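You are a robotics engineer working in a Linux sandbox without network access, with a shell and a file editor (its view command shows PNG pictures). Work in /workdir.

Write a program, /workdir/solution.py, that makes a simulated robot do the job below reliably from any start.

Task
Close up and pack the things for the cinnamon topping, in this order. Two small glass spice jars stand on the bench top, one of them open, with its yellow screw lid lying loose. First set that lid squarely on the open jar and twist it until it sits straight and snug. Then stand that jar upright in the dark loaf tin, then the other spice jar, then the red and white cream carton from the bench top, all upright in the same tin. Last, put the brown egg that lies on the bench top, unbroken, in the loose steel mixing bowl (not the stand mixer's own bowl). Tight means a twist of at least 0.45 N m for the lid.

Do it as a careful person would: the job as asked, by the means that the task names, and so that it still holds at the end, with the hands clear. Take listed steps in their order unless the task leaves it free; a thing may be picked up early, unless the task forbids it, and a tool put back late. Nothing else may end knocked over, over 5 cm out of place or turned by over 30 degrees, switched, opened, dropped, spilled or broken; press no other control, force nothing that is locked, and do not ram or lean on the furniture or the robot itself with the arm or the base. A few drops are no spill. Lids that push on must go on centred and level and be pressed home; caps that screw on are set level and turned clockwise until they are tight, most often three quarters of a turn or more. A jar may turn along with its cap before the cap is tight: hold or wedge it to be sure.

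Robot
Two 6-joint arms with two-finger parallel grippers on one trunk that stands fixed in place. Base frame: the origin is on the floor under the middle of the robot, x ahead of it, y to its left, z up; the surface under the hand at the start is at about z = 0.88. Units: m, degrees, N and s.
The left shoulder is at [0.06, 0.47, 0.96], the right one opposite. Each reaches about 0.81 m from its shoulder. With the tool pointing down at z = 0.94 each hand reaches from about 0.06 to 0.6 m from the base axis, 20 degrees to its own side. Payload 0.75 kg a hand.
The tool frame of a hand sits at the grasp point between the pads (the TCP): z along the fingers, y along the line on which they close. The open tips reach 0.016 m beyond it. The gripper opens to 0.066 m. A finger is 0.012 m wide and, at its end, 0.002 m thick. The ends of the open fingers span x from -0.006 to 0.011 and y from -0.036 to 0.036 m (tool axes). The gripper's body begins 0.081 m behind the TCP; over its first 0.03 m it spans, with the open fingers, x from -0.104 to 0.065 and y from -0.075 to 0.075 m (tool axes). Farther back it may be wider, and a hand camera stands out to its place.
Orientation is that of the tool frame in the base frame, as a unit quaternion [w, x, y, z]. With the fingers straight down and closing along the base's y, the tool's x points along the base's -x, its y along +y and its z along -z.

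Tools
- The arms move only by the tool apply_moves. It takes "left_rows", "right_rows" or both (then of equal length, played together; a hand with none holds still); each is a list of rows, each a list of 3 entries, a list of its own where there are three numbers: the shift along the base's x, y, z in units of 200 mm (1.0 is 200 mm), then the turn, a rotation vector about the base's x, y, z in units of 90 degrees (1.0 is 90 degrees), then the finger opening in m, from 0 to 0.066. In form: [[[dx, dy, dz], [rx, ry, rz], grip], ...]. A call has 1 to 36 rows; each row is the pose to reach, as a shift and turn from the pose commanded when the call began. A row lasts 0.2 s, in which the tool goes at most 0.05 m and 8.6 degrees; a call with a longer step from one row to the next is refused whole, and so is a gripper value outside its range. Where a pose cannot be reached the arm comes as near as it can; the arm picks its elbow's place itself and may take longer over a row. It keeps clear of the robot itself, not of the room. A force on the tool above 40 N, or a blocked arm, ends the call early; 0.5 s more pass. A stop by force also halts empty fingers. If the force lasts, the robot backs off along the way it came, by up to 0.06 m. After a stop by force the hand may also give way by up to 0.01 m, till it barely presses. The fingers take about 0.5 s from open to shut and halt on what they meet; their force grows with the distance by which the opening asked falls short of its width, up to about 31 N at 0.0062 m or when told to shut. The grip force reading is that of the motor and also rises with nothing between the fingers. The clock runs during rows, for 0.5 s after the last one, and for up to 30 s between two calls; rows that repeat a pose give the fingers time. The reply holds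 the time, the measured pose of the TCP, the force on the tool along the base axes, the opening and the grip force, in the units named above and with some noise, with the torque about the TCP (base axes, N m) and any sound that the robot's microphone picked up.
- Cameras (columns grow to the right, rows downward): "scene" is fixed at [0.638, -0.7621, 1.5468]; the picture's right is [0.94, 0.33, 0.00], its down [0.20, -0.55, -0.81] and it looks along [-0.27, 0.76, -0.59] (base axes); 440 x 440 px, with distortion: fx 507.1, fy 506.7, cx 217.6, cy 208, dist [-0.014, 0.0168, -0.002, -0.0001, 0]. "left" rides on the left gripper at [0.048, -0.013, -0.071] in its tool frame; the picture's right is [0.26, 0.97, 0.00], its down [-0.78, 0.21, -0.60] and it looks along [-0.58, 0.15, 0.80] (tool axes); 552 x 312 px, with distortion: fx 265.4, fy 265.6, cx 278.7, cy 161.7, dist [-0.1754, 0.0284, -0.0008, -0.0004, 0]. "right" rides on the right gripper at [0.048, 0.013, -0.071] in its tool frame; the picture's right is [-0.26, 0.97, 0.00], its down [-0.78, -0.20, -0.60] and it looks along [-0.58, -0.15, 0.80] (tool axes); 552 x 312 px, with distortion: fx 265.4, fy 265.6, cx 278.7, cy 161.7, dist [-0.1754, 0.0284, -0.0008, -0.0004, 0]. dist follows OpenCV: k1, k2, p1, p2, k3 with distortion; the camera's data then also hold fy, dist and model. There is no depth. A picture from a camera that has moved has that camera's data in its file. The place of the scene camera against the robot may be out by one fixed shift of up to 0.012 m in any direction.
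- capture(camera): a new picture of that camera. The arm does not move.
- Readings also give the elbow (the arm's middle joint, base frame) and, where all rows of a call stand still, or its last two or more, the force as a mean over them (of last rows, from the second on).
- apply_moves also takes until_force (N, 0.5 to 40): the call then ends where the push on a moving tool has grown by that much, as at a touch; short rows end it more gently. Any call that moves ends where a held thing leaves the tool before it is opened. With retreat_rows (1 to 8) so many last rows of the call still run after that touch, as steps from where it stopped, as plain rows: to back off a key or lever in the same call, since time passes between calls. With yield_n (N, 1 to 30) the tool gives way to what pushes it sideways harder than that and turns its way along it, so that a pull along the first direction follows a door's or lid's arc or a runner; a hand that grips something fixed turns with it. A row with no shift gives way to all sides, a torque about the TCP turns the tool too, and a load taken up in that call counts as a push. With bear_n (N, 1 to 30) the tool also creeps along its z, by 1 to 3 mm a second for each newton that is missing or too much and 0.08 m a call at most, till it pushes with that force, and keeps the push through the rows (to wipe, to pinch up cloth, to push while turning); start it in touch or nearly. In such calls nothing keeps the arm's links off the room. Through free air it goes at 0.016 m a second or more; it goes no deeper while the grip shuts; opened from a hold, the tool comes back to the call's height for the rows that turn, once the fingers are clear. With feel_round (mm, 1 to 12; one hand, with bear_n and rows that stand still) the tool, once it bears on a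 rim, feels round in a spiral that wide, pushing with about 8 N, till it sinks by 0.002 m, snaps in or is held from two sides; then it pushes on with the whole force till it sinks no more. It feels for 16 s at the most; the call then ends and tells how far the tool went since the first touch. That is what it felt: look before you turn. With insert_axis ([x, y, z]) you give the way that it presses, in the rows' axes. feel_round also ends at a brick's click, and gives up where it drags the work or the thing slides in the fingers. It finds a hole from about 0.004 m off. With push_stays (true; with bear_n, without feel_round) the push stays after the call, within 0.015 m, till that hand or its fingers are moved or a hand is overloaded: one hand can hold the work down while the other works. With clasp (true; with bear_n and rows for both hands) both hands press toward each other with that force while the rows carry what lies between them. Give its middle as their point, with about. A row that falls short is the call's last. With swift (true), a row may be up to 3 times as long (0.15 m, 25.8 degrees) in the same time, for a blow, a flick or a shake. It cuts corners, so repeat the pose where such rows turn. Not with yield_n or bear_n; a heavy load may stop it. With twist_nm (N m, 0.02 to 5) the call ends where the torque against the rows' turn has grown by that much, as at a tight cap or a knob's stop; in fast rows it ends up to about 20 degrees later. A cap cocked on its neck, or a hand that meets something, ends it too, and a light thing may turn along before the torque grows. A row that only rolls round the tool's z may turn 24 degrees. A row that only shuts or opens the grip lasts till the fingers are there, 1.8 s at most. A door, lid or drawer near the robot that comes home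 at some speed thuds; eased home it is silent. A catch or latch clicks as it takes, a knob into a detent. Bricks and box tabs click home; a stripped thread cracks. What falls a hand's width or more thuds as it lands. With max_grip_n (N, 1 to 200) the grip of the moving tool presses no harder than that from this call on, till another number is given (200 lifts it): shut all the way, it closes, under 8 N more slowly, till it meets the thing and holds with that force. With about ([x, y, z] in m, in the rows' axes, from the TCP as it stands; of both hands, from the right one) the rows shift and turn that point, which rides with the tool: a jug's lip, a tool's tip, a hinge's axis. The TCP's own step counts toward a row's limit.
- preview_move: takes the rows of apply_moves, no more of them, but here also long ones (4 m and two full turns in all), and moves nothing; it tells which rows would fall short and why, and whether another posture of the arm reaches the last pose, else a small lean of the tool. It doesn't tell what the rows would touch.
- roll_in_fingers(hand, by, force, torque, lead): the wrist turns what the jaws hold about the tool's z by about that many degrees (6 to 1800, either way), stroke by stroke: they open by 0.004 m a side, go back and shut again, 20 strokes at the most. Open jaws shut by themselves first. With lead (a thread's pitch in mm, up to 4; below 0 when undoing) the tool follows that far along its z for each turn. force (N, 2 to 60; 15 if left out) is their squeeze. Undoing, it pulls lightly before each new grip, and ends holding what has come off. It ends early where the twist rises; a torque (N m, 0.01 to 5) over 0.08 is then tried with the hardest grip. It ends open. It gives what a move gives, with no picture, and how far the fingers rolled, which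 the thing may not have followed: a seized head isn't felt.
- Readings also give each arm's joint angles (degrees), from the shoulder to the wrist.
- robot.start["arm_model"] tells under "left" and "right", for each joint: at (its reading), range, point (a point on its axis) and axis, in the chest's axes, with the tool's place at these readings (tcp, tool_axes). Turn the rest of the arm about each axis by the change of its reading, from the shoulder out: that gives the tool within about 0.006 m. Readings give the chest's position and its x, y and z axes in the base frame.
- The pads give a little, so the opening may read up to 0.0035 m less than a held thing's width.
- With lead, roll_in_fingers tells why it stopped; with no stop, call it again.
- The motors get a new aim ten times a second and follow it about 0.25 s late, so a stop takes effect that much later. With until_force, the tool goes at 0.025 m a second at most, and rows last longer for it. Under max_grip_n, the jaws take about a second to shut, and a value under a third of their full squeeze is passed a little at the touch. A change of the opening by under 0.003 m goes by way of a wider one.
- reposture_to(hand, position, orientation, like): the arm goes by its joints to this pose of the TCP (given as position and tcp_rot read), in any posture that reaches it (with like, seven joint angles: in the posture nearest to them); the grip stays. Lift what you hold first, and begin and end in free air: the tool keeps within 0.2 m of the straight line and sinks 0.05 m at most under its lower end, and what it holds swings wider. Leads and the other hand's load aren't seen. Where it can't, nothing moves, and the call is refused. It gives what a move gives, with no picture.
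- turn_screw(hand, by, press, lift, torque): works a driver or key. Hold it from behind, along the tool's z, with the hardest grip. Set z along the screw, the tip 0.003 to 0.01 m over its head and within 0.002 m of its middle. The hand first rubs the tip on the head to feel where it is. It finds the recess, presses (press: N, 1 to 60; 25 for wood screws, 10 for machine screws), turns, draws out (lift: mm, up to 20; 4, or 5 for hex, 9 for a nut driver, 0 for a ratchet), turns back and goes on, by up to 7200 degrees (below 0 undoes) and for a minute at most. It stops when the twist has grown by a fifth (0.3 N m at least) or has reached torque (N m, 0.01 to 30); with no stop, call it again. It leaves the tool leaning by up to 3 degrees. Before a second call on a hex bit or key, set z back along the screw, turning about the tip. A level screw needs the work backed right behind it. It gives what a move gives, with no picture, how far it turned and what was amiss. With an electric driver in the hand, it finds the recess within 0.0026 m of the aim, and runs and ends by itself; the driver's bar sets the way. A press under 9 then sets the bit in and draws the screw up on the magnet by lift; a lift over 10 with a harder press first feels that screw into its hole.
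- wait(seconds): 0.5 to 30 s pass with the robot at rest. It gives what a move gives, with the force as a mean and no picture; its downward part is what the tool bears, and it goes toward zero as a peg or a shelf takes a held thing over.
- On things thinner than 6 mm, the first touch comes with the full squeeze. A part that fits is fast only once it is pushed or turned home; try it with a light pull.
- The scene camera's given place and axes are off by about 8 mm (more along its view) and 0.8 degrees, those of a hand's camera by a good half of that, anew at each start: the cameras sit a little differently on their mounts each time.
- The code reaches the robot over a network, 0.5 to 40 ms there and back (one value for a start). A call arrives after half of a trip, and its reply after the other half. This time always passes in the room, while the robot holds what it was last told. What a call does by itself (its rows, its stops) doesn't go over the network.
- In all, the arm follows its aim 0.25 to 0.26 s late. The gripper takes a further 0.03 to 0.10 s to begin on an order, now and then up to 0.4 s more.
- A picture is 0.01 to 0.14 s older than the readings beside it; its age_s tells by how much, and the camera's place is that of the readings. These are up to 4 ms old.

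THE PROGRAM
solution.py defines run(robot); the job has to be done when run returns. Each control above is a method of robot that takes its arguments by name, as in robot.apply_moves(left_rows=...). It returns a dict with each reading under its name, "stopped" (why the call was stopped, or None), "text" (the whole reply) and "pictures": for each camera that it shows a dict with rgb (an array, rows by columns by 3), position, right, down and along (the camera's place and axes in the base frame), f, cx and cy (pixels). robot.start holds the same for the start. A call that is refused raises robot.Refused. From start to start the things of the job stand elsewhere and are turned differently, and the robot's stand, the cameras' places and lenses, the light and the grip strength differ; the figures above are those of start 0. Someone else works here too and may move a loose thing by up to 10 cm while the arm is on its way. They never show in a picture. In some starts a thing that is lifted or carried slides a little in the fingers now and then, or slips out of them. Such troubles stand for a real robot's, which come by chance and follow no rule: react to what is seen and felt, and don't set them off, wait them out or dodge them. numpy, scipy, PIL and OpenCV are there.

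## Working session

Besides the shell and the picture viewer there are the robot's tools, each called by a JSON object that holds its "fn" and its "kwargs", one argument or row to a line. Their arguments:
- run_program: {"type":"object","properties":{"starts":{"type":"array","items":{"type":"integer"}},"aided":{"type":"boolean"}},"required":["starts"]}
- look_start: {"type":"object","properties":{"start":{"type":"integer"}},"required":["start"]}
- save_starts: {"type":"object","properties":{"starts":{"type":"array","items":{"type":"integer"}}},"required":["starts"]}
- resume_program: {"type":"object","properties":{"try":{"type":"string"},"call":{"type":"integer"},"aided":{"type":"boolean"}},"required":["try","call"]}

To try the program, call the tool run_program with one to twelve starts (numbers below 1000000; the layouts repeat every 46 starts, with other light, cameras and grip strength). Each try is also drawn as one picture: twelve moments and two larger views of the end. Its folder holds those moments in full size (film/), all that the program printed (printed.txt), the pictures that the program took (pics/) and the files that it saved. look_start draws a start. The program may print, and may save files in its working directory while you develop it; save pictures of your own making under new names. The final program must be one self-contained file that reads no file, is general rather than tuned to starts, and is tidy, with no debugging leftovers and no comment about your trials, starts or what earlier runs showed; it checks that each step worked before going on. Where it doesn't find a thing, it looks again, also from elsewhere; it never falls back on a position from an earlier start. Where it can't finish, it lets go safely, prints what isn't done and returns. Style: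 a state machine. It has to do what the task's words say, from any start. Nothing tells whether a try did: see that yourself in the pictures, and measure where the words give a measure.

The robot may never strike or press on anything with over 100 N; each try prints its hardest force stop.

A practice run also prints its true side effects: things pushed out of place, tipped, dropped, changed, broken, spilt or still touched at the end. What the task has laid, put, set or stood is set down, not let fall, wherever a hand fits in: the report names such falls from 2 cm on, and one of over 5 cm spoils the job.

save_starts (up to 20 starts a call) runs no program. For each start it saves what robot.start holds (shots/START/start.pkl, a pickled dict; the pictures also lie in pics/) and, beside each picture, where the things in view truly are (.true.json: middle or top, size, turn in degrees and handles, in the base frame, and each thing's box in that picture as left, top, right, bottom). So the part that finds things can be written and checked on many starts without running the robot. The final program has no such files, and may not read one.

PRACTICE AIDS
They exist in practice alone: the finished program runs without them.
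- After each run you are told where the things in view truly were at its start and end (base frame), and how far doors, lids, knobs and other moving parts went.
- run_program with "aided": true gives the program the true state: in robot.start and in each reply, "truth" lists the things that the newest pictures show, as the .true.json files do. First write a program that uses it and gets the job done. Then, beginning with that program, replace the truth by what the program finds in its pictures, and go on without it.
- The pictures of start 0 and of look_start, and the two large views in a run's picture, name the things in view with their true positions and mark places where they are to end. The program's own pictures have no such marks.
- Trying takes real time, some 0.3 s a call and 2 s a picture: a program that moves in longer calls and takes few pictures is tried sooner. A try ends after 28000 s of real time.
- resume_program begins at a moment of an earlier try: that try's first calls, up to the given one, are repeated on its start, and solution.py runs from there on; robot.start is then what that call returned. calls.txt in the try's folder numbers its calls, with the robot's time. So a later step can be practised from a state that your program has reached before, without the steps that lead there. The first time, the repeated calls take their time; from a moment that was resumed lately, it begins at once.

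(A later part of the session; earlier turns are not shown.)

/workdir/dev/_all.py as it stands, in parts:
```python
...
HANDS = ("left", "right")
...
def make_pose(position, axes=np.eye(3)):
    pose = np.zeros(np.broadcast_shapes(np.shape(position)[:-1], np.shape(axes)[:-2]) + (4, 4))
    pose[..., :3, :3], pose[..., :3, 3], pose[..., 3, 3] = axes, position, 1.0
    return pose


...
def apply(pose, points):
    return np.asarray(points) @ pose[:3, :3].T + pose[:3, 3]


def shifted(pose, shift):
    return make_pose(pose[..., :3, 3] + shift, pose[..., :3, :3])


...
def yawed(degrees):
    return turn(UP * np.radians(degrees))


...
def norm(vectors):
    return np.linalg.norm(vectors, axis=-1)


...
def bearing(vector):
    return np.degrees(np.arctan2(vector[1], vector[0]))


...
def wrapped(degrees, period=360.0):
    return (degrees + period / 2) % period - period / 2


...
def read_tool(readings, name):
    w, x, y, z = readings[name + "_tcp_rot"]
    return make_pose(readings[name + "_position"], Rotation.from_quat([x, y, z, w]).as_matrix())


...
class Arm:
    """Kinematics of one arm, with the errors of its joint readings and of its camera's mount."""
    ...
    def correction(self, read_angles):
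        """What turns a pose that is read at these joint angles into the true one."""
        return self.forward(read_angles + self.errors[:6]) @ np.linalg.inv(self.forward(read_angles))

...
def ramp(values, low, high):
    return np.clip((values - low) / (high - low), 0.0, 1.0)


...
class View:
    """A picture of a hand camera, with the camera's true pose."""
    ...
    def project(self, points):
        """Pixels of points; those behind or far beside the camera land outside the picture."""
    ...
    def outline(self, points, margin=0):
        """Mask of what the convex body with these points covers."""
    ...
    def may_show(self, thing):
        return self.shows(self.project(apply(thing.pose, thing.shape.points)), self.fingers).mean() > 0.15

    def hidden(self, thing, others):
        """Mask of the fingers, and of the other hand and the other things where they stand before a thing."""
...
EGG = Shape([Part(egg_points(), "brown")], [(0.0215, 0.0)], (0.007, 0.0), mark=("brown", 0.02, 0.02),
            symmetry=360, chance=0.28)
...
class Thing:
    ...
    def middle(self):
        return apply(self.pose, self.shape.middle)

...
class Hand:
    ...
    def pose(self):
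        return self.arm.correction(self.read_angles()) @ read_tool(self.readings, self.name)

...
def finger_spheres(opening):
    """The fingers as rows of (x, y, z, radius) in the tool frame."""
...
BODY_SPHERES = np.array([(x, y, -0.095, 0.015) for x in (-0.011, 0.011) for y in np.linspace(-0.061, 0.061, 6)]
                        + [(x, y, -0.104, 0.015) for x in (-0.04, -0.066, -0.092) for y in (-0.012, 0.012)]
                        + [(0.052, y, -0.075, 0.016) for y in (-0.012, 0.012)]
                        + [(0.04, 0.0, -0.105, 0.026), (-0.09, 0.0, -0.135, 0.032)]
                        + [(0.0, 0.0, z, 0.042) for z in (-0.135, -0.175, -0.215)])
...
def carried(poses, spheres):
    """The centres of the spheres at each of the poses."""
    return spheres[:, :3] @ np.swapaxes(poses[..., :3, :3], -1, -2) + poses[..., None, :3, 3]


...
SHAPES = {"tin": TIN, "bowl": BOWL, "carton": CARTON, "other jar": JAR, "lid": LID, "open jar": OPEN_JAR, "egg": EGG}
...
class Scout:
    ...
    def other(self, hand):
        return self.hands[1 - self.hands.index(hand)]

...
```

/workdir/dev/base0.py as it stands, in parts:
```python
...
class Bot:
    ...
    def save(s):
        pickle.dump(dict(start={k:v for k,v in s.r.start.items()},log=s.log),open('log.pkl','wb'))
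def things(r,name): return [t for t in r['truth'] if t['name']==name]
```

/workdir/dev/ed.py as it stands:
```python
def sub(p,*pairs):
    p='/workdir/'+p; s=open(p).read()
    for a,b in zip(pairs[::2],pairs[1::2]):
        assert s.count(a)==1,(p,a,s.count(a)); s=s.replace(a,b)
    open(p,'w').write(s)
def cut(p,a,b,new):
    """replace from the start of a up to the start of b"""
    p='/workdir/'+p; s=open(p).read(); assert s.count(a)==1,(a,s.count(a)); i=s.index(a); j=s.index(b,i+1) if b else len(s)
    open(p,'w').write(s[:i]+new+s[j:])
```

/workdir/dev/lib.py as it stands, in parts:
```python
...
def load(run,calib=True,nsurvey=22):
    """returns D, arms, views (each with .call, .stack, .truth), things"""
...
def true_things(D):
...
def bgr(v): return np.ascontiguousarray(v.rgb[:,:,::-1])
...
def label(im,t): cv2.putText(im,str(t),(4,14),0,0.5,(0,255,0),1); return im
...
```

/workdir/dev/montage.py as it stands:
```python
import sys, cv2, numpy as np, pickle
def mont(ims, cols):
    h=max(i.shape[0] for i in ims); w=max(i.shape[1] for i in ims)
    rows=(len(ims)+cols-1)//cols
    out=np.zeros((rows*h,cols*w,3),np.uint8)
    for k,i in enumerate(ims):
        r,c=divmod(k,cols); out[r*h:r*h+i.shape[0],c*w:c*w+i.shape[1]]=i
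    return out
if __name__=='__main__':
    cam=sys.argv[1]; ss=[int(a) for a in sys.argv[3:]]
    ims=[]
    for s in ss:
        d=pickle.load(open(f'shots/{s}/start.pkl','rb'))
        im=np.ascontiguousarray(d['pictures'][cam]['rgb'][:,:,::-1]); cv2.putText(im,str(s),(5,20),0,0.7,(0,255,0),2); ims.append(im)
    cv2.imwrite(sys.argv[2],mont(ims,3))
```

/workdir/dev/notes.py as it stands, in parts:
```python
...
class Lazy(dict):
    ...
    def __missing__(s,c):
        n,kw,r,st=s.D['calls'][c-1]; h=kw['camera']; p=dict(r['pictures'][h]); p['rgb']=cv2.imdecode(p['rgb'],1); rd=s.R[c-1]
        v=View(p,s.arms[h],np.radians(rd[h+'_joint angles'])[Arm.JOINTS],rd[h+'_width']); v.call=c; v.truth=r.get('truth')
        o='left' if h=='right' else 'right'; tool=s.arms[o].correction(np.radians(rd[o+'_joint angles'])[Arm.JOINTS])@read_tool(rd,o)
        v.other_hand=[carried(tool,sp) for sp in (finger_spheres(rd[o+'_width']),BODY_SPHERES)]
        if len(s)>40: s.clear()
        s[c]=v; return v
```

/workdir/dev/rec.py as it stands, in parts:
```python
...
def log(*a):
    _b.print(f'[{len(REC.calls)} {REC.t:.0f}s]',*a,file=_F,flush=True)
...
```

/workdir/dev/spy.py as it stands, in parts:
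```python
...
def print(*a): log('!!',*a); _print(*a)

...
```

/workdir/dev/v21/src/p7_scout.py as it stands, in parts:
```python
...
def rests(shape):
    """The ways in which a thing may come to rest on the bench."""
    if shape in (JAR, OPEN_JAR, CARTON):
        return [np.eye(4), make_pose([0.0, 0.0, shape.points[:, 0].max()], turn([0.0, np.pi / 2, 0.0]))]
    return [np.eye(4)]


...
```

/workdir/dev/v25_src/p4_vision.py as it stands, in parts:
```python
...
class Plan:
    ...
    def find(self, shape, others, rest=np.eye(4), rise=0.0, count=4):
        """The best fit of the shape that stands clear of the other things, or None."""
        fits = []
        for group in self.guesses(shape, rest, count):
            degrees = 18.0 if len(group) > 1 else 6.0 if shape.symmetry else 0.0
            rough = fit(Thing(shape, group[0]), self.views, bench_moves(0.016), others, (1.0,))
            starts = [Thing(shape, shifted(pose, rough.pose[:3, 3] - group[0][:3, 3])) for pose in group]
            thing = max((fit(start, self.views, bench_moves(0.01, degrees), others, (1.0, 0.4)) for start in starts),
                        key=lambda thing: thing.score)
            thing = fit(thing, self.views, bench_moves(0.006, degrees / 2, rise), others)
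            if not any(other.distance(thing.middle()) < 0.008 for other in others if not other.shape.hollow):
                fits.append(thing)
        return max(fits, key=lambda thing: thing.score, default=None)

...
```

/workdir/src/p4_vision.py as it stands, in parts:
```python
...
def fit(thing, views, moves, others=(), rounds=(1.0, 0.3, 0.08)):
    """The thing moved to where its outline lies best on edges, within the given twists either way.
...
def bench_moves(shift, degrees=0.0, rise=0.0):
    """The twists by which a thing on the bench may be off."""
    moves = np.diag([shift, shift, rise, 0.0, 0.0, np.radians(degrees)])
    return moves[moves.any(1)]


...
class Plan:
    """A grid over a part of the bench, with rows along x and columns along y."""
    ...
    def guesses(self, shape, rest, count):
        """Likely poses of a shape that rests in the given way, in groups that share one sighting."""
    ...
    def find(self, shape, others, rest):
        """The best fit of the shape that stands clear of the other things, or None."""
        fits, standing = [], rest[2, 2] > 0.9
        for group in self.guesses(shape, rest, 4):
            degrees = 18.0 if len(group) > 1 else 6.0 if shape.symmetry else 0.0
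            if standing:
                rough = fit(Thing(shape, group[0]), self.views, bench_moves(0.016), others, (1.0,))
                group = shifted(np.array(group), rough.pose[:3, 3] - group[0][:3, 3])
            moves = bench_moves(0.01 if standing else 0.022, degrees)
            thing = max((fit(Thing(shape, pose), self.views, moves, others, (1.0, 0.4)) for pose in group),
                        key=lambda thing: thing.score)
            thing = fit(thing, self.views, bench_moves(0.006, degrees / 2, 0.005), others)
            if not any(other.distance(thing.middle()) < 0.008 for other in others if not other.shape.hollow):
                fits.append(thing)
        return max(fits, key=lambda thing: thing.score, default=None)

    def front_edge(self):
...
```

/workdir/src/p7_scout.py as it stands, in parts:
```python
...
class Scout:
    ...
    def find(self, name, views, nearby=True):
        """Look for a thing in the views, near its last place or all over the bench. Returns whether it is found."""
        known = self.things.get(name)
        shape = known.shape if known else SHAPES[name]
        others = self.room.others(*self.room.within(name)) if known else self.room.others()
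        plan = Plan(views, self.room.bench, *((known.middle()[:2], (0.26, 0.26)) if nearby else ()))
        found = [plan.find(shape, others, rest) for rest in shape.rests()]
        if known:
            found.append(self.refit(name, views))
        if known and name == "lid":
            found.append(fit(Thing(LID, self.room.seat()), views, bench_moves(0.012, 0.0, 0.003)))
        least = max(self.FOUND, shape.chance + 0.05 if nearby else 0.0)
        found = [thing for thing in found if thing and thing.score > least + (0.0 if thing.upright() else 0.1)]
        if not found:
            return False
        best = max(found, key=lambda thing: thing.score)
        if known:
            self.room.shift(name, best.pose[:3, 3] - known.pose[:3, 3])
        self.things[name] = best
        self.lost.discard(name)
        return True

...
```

View /workdir/m1.png

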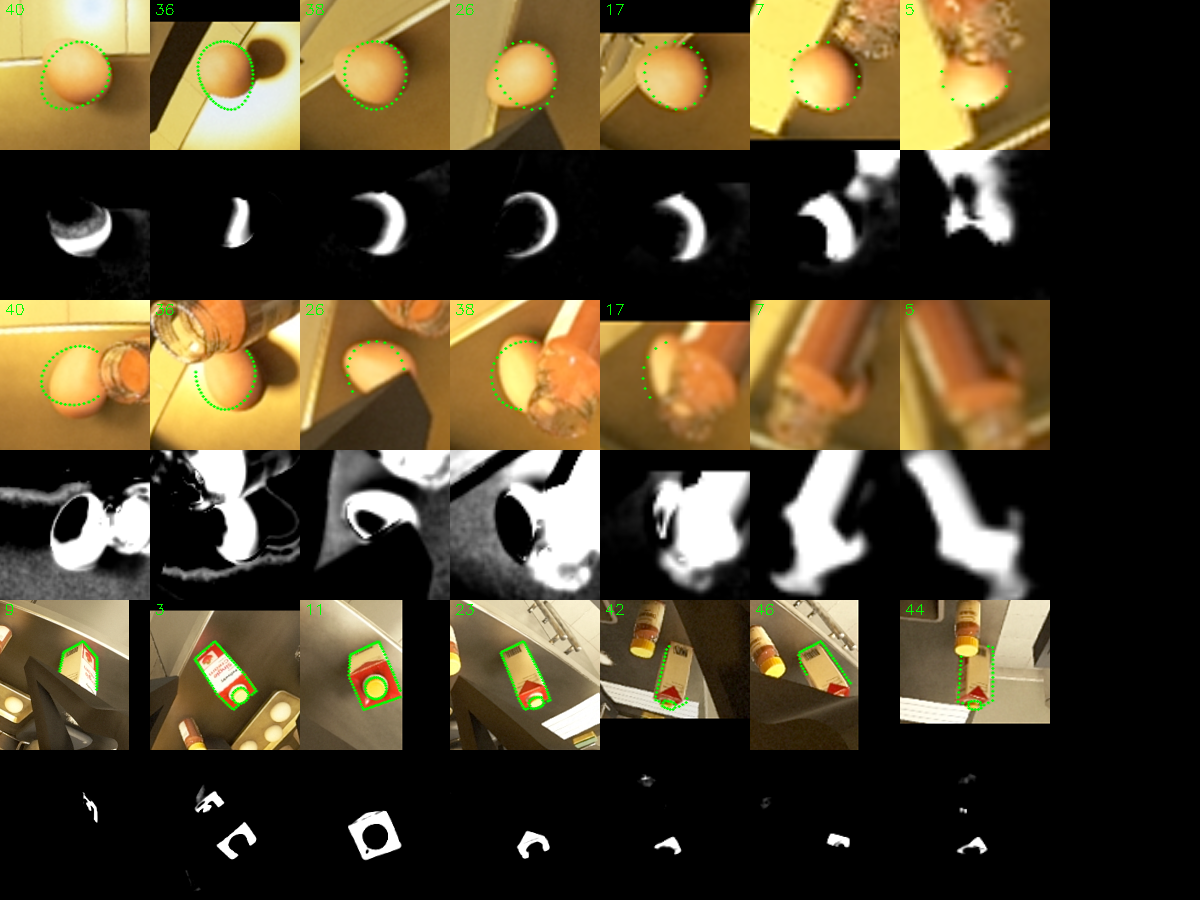

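```bash
cd /workdir; nproc; ls runs | sed 's/_start/ /' | awk '{a[$1]=a[$1]" "$2} END{for(k in a) print k":"a[k]}' | sort | tr '\n' ';'; echo; du -sh runs/031_start52 runs/031_start52/log.pkl; ls dev/cache | wc -l; ls shots | wc -l; grep -h "find egg" runs/0[123]*/out.txt | awk '$5>=22{print $NF}' | sort | tr '\n' ' '
```

```text
2
003: 0;004: 0 3 7;005: 0;006: 3;007: 0 1 10 12 17 2 27 6;008: 0;009: 0;010: 0;011: 0;012: 0 3 7;013: 0;014: 0;015: 0;016: 0;017: 2;018: 2 6;019: 10 12 2 6;020: 6;021: 0 1 10 12 3 4 5 7;022: 11 13 14 15 16 17 8 9;023: 13 15 17 18 19 20 21 8;024: 18 22 23 24 25 26;025: 22 24 25 26 27 28;026: 29 30 31;027: 25 26 27;028: 1 11 14 20 28 3 5 9;029: 28 5;030: 28 5;031: 32 33 46 48 50 52 53 56 58 62 65 71;
30M	runs/031_start52
10
34
FOUND FOUND FOUND FOUND FOUND FOUND FOUND FOUND FOUND FOUND FOUND FOUND FOUND FOUND s0.49 s0.49 s0.49 s0.51 s0.54 s0.55 s0.55 s0.58 s0.58 s0.61 s0.62 s0.64 s0.64 s0.64 s0.65 s0.65 s0.66 s0.66 s0.67 s0.67 s0.68 s0.68 s0.69 s0.69 s0.69 s0.70 s0.71 s0.71 s0.72 s0.73 s0.73 s0.74 s0.74 s0.74 s0.74 s0.75 s0.75 s0.75 s0.75 s0.76 s0.76 s0.76 s0.76 s0.76 s0.77 s0.77 s0.77 s0.77 s0.78 s0.78 s0.78 s0.78 s0.79 s0.79 s0.79 s0.80 s0.81 s0.83 s0.83 s0.85 s0.85 s0.86 s0.88 s0.88 s0.90 s0.90 s0.91 
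```

```bash
cd /workdir/dev; mkdir -p surv; cat > mksurv.py <<'E'
"""one compact file per start: the first tour's pictures, the calibration and the true places"""
from notes import *
for d in sorted(glob.glob('/workdir/runs/0[2-9]*_start*')+glob.glob('/workdir/runs/019*_start*'),reverse=True):
    run=d.split('/')[-1]; s=int(run.split('start')[1]); f=f'surv/{s}.pkl'
    if os.path.exists(f) or not os.path.exists(d+'/log.pkl'): continue
    try:
        V=Lazy(run); D=V.D
        if D['calls'][0][0]=='skip' or not D['start'].get('truth'): continue
        cs=[c for c in range(1,48) if D['calls'][c-1][0]=='capture']
        T=true_things(D); err=D['notes'][0]['errors']
        pickle.dump(dict(run=run,start={k:v for k,v in D['start'].items() if k!='truth'},pics=[(D['calls'][c-1][1]['camera'],D['calls'][c-1][2]['pictures'],{k:v for k,v in V.R[c-1].items() if k.startswith(('left','right'))},c) for c in cs],errors=err,truth={k:v[:2] for k,v in T.items()}),open(f,'wb'))
    except Exception as e: print(run,repr(e))
E
python3 mksurv.py; ls surv | wc -l; du -sh surv
cat > sv.py <<'E'
from lib import *
TRUE={'tin':'tin','bowl':'bowl','carton':'carton','other jar':'jar2','lid':'lid','open jar':'jar1','egg':'egg'}
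def survey(s):
    S=pickle.load(open(f'/workdir/dev/surv/{s}.pkl','rb')); arms={h:Arm(h,S['start']) for h in HANDS}; V=[]
    for h,e in S['errors'].items(): arms[h].errors=e
    for h,pics,rd,c in S['pics']:
        p=dict(pics[h]); p['rgb']=cv2.imdecode(p['rgb'],1)
        v=View(p,arms[h],np.radians(rd[h+'_joint angles'])[Arm.JOINTS],rd[h+'_width']); v.call=c
        o='left' if h=='right' else 'right'; tool=arms[o].correction(np.radians(rd[o+'_joint angles'])[Arm.JOINTS])@read_tool(rd,o)
        v.other_hand=[carried(tool,sp) for sp in (finger_spheres(rd[o+'_width']),BODY_SPHERES)]; V.append(v)
    return V,{n:S['truth'].get(k) for n,k in TRUE.items()}
STARTS=sorted(int(f[:-4]) for f in os.listdir('/workdir/dev/surv'))
def true_thing(name,t): return Thing(SHAPES[name],make_pose(np.r_[t[0][:2],.88],yawed(t[1] if SHAPES[name].symmetry else 0)))
E
cat > t52.py <<'E'
"""tint maps round the egg"""
from sv import *
ims=[]
for s in map(int,sys.argv[1:]):
    V,T=survey(s); e=true_thing('egg',T['egg']); sel=sorted([v for v in V if v.may_show(e)],key=lambda v:norm(v.position-e.middle()))[:3]
    for v in sel:
        px=v.project(apply(e.pose,EGG.points)); c=(px.min(0)+px.max(0))/2; k=65/max((px.max(0)-px.min(0)).max()/2*2.2,12); M=np.array([[k,0,65-c[0]*k],[0,k,65-c[1]*k]])
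        rgb=cv2.GaussianBlur(v.rgb.astype(np.float32),(0,0),.7); r,g,b=np.log(rgb+8).transpose(2,0,1); tint=r-g-.29*(g-b)-.08
        W=lambda a:cv2.warpAffine(a,M,(130,130))
        ims+=[label(W(bgr(v)),f'{s} {v.call}'),cv2.applyColorMap(W((255*ramp(tint,-.2,.3)).astype(np.uint8)),cv2.COLORMAP_JET),cv2.cvtColor(W((255*v.colours['brown']).astype(np.uint8)),cv2.COLOR_GRAY2BGR)]
cv2.imwrite('/workdir/m1.png',mont(ims,9))
E
python3 t52.py 52 65 46 6 19 0 71; python3 -c "
from sv import *; print(STARTS)"
```

```text
030_start5 IndexError('list index out of range')
030_start28 IndexError('list index out of range')
029_start5 IndexError('list index out of range')
029_start28 IndexError('list index out of range')
41
282M	surv
[0, 1, 2, 3, 4, 5, 6, 7, 8, 9, 10, 11, 12, 13, 14, 15, 16, 17, 18, 19, 20, 21, 22, 23, 24, 25, 26, 27, 28, 32, 33, 46, 48, 50, 52, 53, 56, 58, 62, 65, 71]
```

View /workdir/m1.png

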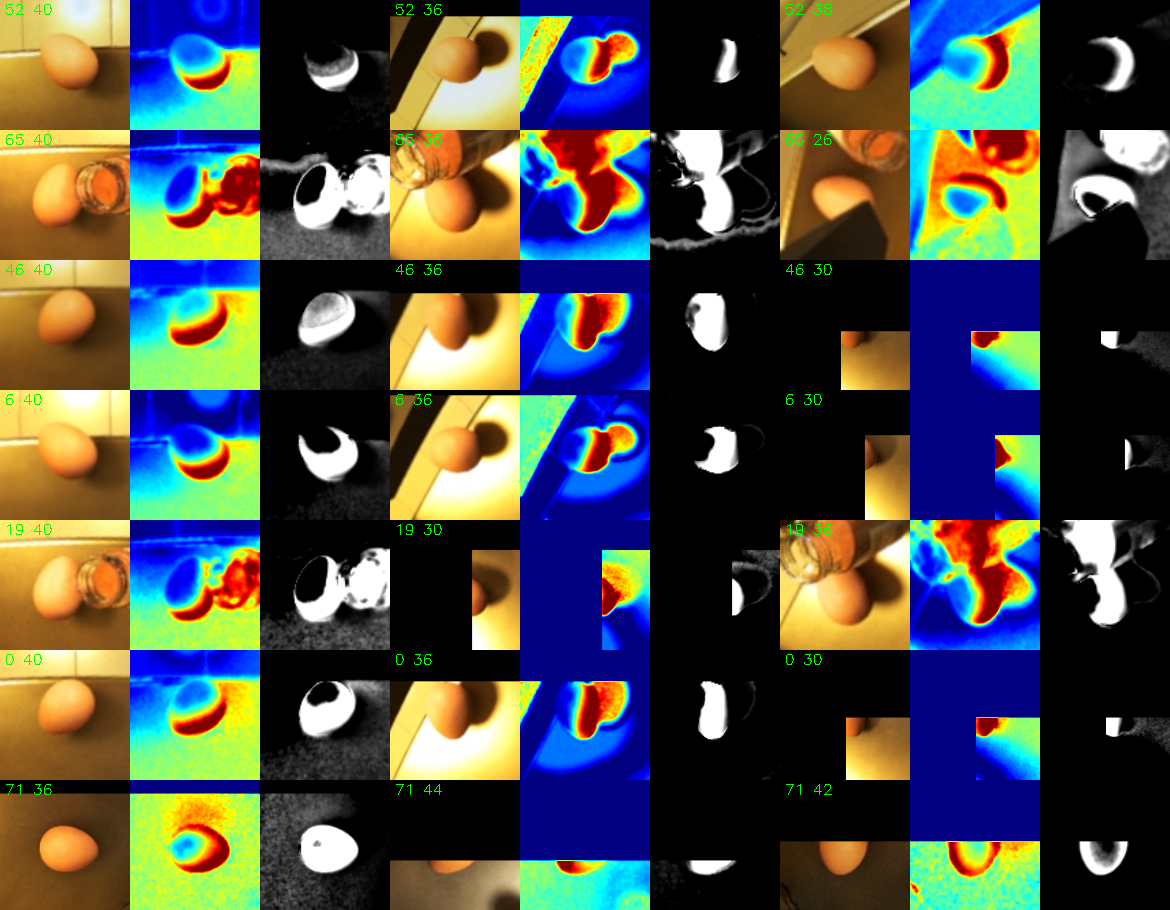

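```bash
cd /workdir; python3 - <<'E'
import sys; sys.path.insert(0,'dev')
from ed import *
sub('src/p4_vision.py','"""The best fit of the shape that stands clear of the other things, or None."""','"""The fits of the shape at its likely places, where it stands clear of the other things."""',
'        return max(fits, key=lambda thing: thing.score, default=None)\n','        return fits\n')
sub('src/p7_scout.py','found = [plan.find(shape, others, rest) for rest in shape.rests()]','found = [thing for rest in shape.rests() for thing in plan.find(shape, others, rest)]','if thing and thing.score > least','if thing.score > least')
E
cd dev; cat > t53.py <<'E'
"""survey benchmark: t53.py PART NPARTS names..."""
from sv import *
cv2.setNumThreads(1)
part,parts=int(sys.argv[1]),int(sys.argv[2]); names=[n.replace('_',' ') for n in sys.argv[3:]] or list(SHAPES); R=[]
for s in STARTS[part::parts]:
    V,T=survey(s); plan=Plan(V,.88); f=f'cache/things{s}.pkl'; old=pickle.load(open(f,'rb')) if os.path.exists(f) else {}; things={}
    for name in SHAPES:
        if name in names or name not in old:
            F=plan.find(SHAPES[name],list(things.values()),np.eye(4))
            if T[name] is None: good=sorted(F,key=lambda t:-t.score)[:1]
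            else: good=[t for t in F if norm(t.pose[:2,3]-T[name][0][:2])<.02]
            b=max(good,key=lambda t:t.score,default=None); bad=max([t for t in F if b is None or norm(t.pose[:2,3]-b.pose[:2,3])>.03],key=lambda t:t.score,default=None)
            R.append((s,name,b.score if b else 0,bad.score if bad else 0,(b.pose[:2,3]-T[name][0][:2]) if b and T[name] else None,b and T[name] and wrapped(bearing(b.pose[:3,0])-T[name][1],max(SHAPES[name].symmetry,1))))
            if b: old[name]=b.pose
        if name in old: things[name]=Thing(SHAPES[name],old[name])
    pickle.dump(old,open(f,'wb'))
pickle.dump(R,open(f'cache/bench{part}.pkl','wb'))
E
cat > t53.sh <<'E'
export OMP_NUM_THREADS=1 OPENBLAS_NUM_THREADS=1
python3 -c "import lib"; python3 t53.py 0 2 "$@" & sleep 1; python3 t53.py 1 2 "$@"; wait
python3 - <<'F'
import pickle,numpy as np
R=sum([pickle.load(open(f'cache/bench{k}.pkl','rb')) for k in (0,1)],[])
for name in dict.fromkeys(r[1] for r in R):
    L=[r for r in R if r[1]==name]; f=lambda r:f'{r[0]}:{r[2]:.2f}/{r[3]:.2f}'
    print(name,'median',round(float(np.median([r[2] for r in L])),2),'low',*map(f,sorted(L,key=lambda r:r[2])[:5]),'| false',*map(f,sorted(L,key=lambda r:-r[3])[:3]),'| yaw',*[f'{r[0]}:{r[5]:.0f}' for r in sorted([r for r in L if r[5]],key=lambda r:-abs(r[5]))[:4] if abs(r[5])>1])
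F
E
time bash t53.sh
```

```text
tin median 0.74 low 21:0.63/0.45 32:0.65/0.44 8:0.66/0.32 19:0.67/0.37 56:0.68/0.46 | false 13:0.73/0.48 62:0.72/0.48 3:0.82/0.48 | yaw 62:1 16:1 21:-1 14:-1
bowl median 0.68 low 56:0.61/0.44 12:0.63/0.40 6:0.63/0.40 46:0.65/0.37 32:0.65/0.42 | false 27:0.70/0.48 56:0.61/0.44 0:0.69/0.44 | yaw
carton median 0.78 low 71:0.32/0.21 32:0.52/0.23 56:0.63/0.22 33:0.64/0.17 10:0.66/0.22 | false 2:0.82/0.37 58:0.73/0.33 11:0.74/0.32 | yaw 71:-44 32:-17 56:-2 10:-2
other jar median 0.77 low 6:0.61/0.31 19:0.62/0.30 14:0.66/0.28 9:0.67/0.25 13:0.67/0.22 | false 50:0.77/0.32 20:0.77/0.32 6:0.61/0.31 | yaw
lid median 0.72 low 52:0.56/0.32 8:0.56/0.32 19:0.58/0.30 32:0.59/0.19 24:0.60/0.25 | false 13:0.78/0.38 4:0.73/0.35 1:0.62/0.34 | yaw
open jar median 0.69 low 6:0.57/0.28 52:0.58/0.34 32:0.61/0.37 21:0.61/0.36 24:0.62/0.39 | false 13:0.70/0.48 22:0.63/0.44 58:0.69/0.43 | yaw
egg median 0.74 low 52:0.40/0.30 65:0.45/0.29 19:0.48/0.30 9:0.51/0.29 6:0.54/0.29 | false 11:0.75/0.31 22:0.76/0.31 23:0.83/0.30 | yaw 1:119 65:-117 19:-115 27:-113
real	2m23.947s
user	4m36.791s
sys	0m0.661s
```

```bash
cd /workdir; python3 - <<'E'
import sys; sys.path.insert(0,'dev')
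from ed import *
cut('src/p4_vision.py','        fits, standing = [], rest[2, 2] > 0.9','            if not any(other.distance','''        fits = []
        for group in map(np.array, self.guesses(shape, rest, 4)):
            degrees = 18.0 if len(group) > 1 else 6.0 if shape.symmetry else 0.0
            for shift in (0.024, 0.01):
                moves = bench_moves(shift, degrees)
                tries = [fit(Thing(shape, pose), self.views, moves, others, (1.0, 0.4)) for pose in group]
                best = np.argmax([thing.score for thing in tries])
                group = shifted(group, (tries[best].pose - group[best])[:3, 3])
            thing = fit(tries[best], self.views, bench_moves(0.006, degrees / 2, 0.005), others)
''')
E
cd dev; time bash t53.sh; python3 - <<'F'
import pickle,numpy as np
R=sum([pickle.load(open(f'cache/bench{k}.pkl','rb')) for k in (0,1)],[])
print(sorted((r[0],round(r[5]),round(float(r[2]),2)) for r in R if r[1]=='egg'))
F
```

```text
tin median 0.74 low 21:0.63/0.44 32:0.64/0.45 8:0.66/0.32 10:0.67/0.34 56:0.67/0.38 | false 62:0.72/0.54 52:0.76/0.48 16:0.73/0.47 | yaw 62:1 16:1 21:-1 14:-1
bowl median 0.68 low 56:0.61/0.44 12:0.62/0.41 6:0.64/0.39 46:0.65/0.39 23:0.65/0.45 | false 27:0.70/0.49 23:0.65/0.45 56:0.61/0.44 | yaw
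carton median 0.78 low 33:0.64/0.15 10:0.65/0.28 56:0.65/0.24 71:0.67/0.21 62:0.68/0.30 | false 2:0.82/0.36 58:0.72/0.34 11:0.74/0.32 | yaw 10:-2 56:-2 12:2 21:-2
other jar median 0.76 low 6:0.61/0.32 19:0.63/0.32 9:0.66/0.28 14:0.66/0.29 33:0.67/0.26 | false 22:0.86/0.33 19:0.63/0.32 27:0.90/0.32 | yaw
lid median 0.72 low 8:0.56/0.31 52:0.57/0.32 32:0.58/0.17 19:0.58/0.28 24:0.59/0.23 | false 13:0.79/0.40 4:0.72/0.35 50:0.67/0.34 | yaw
open jar median 0.69 low 6:0.56/0.34 52:0.59/0.33 24:0.61/0.42 21:0.62/0.31 71:0.62/0.38 | false 13:0.71/0.47 58:0.70/0.43 24:0.61/0.42 | yaw
egg median 0.74 low 52:0.39/0.29 65:0.44/0.28 19:0.47/0.29 9:0.52/0.29 6:0.53/0.29 | false 11:0.76/0.31 21:0.59/0.31 71:0.72/0.31 | yaw 1:118 65:-118 19:-114 27:-114
[(0, -87, 0.57), (1, 118, 0.66), (2, 98, 0.71), (3, -91, 0.75), (4, 95, 0.76), (5, -82, 0.65), (6, -87, 0.53), (7, 102, 0.61), (8, -108, 0.74), (9, 102, 0.52), (10, 89, 0.8), (11, -84, 0.76), (12, -94, 0.75), (13, -92, 0.74), (14, -88, 0.65), (15, -108, 0.88), (16, -108, 0.9), (17, -85, 0.83), (18, 93, 0.9), (19, -114, 0.47), (20, 101, 0.69), (21, -111, 0.59), (22, -111, 0.73), (23, -91, 0.83), (24, -112, 0.63), (25, -85, 0.79), (26, -92, 0.7), (27, -114, 0.78), (28, -91, 0.75), (32, 92, 0.84), (33, -107, 0.83), (46, -87, 0.61), (48, 98, 0.67), (50, 97, 0.75), (52, -84, 0.39), (53, 102, 0.64), (56, 84, 0.76), (58, -93, 0.75), (62, -109, 0.85), (65, -118, 0.44), (71, -85, 0.72)]
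real	3m5.409s
user	5m57.312s
sys	0m0.596s
```

```bash
cd /workdir/dev; cat > t54.py <<'E'
from sv import *
rng=np.random.default_rng(0); P=[]
for s in STARTS:
    V,T=survey(s); th={k:Thing(SHAPES[k],p) for k,p in pickle.load(open(f'cache/things{s}.pkl','rb')).items()}; e=th.pop('egg')
    W={h:np.percentile(np.concatenate([v.rgb[::3,::3].reshape(-1,3) for v in V if v.arm.name==h]),99.8,axis=0) for h in HANDS}
    for v in V:
        if not v.may_show(e) or norm(v.position-e.middle())>.55: continue
        m=v.outline(apply(e.pose,EGG.points)).astype(np.uint8); hid=v.hidden(e,list(th.values())); hid=cv2.dilate(hid.astype(np.uint8),np.ones((7,7)))>0
        ins=(cv2.erode(m,np.ones((5,5)))>0)&~hid; out=(cv2.dilate(m,np.ones((25,25)))>0)&~(cv2.dilate(m,np.ones((7,7)))>0)&~hid
        rgb=cv2.GaussianBlur(v.rgb.astype(np.float32),(0,0),.7)
        for lab,k in ((1,ins),(0,out),(2,~v.fingers&(m==0))):
            x=rgb[k]
            if len(x)>20: x=x[rng.integers(len(x),size=150)]; P.append(np.c_[x,np.tile([*W[v.arm.name],lab,s],(150,1))])
    if s in (52,65,6,19,0,71,46,16): print(s,W)
P=np.concatenate(P); np.save('cache/eggpx.npy',P)
E
python3 t54.py; cat > t55.py <<'E'
from lib import *
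P=np.load('cache/eggpx.npy'); ims=[]
for sel in (P[:,7]>=0,P[:,7]==52,P[:,7]==65,P[:,7]==71):
  for norm_ in (0,1):
    im=np.zeros((380,380,3),np.uint8); Q=P[sel]; Q=Q[np.random.default_rng(0).permutation(len(Q))[:30000]]
    x=Q[:,:3]*(255/Q[:,3:6] if norm_ else 1); r,g,b=np.log(x+8).T; tint=r-g-.29*(g-b)-.08
    for u,w,l in zip(x[:,0]*1.4,190-tint*400,Q[:,6]):
        if 0<=w<380 and u<380: im[int(w),int(u)]=[(255,80,0),(0,200,255),(110,110,110)][int(l)]
    cv2.line(im,(0,174),(380,174),(0,255,0),1); ims.append(im)
cv2.imwrite('/workdir/m1.png',mont(ims,4))
E
python3 t55.py
```

```text
0 {'left': array([248., 243., 211.]), 'right': array([255., 255., 255.])}
6 {'left': array([255., 255., 244.]), 'right': array([255., 255., 255.])}
16 {'left': array([255., 255., 226.]), 'right': array([255., 254., 236.])}
19 {'left': array([255., 255., 254.]), 'right': array([255., 255., 255.])}
46 {'left': array([250., 240., 214.]), 'right': array([255., 255., 253.])}
52 {'left': array([255., 255., 236.]), 'right': array([255., 255., 253.])}
65 {'left': array([255., 255., 232.]), 'right': array([255., 255., 255.])}
71 {'left': array([255., 255., 241.]), 'right': array([255., 255., 249.])}
```

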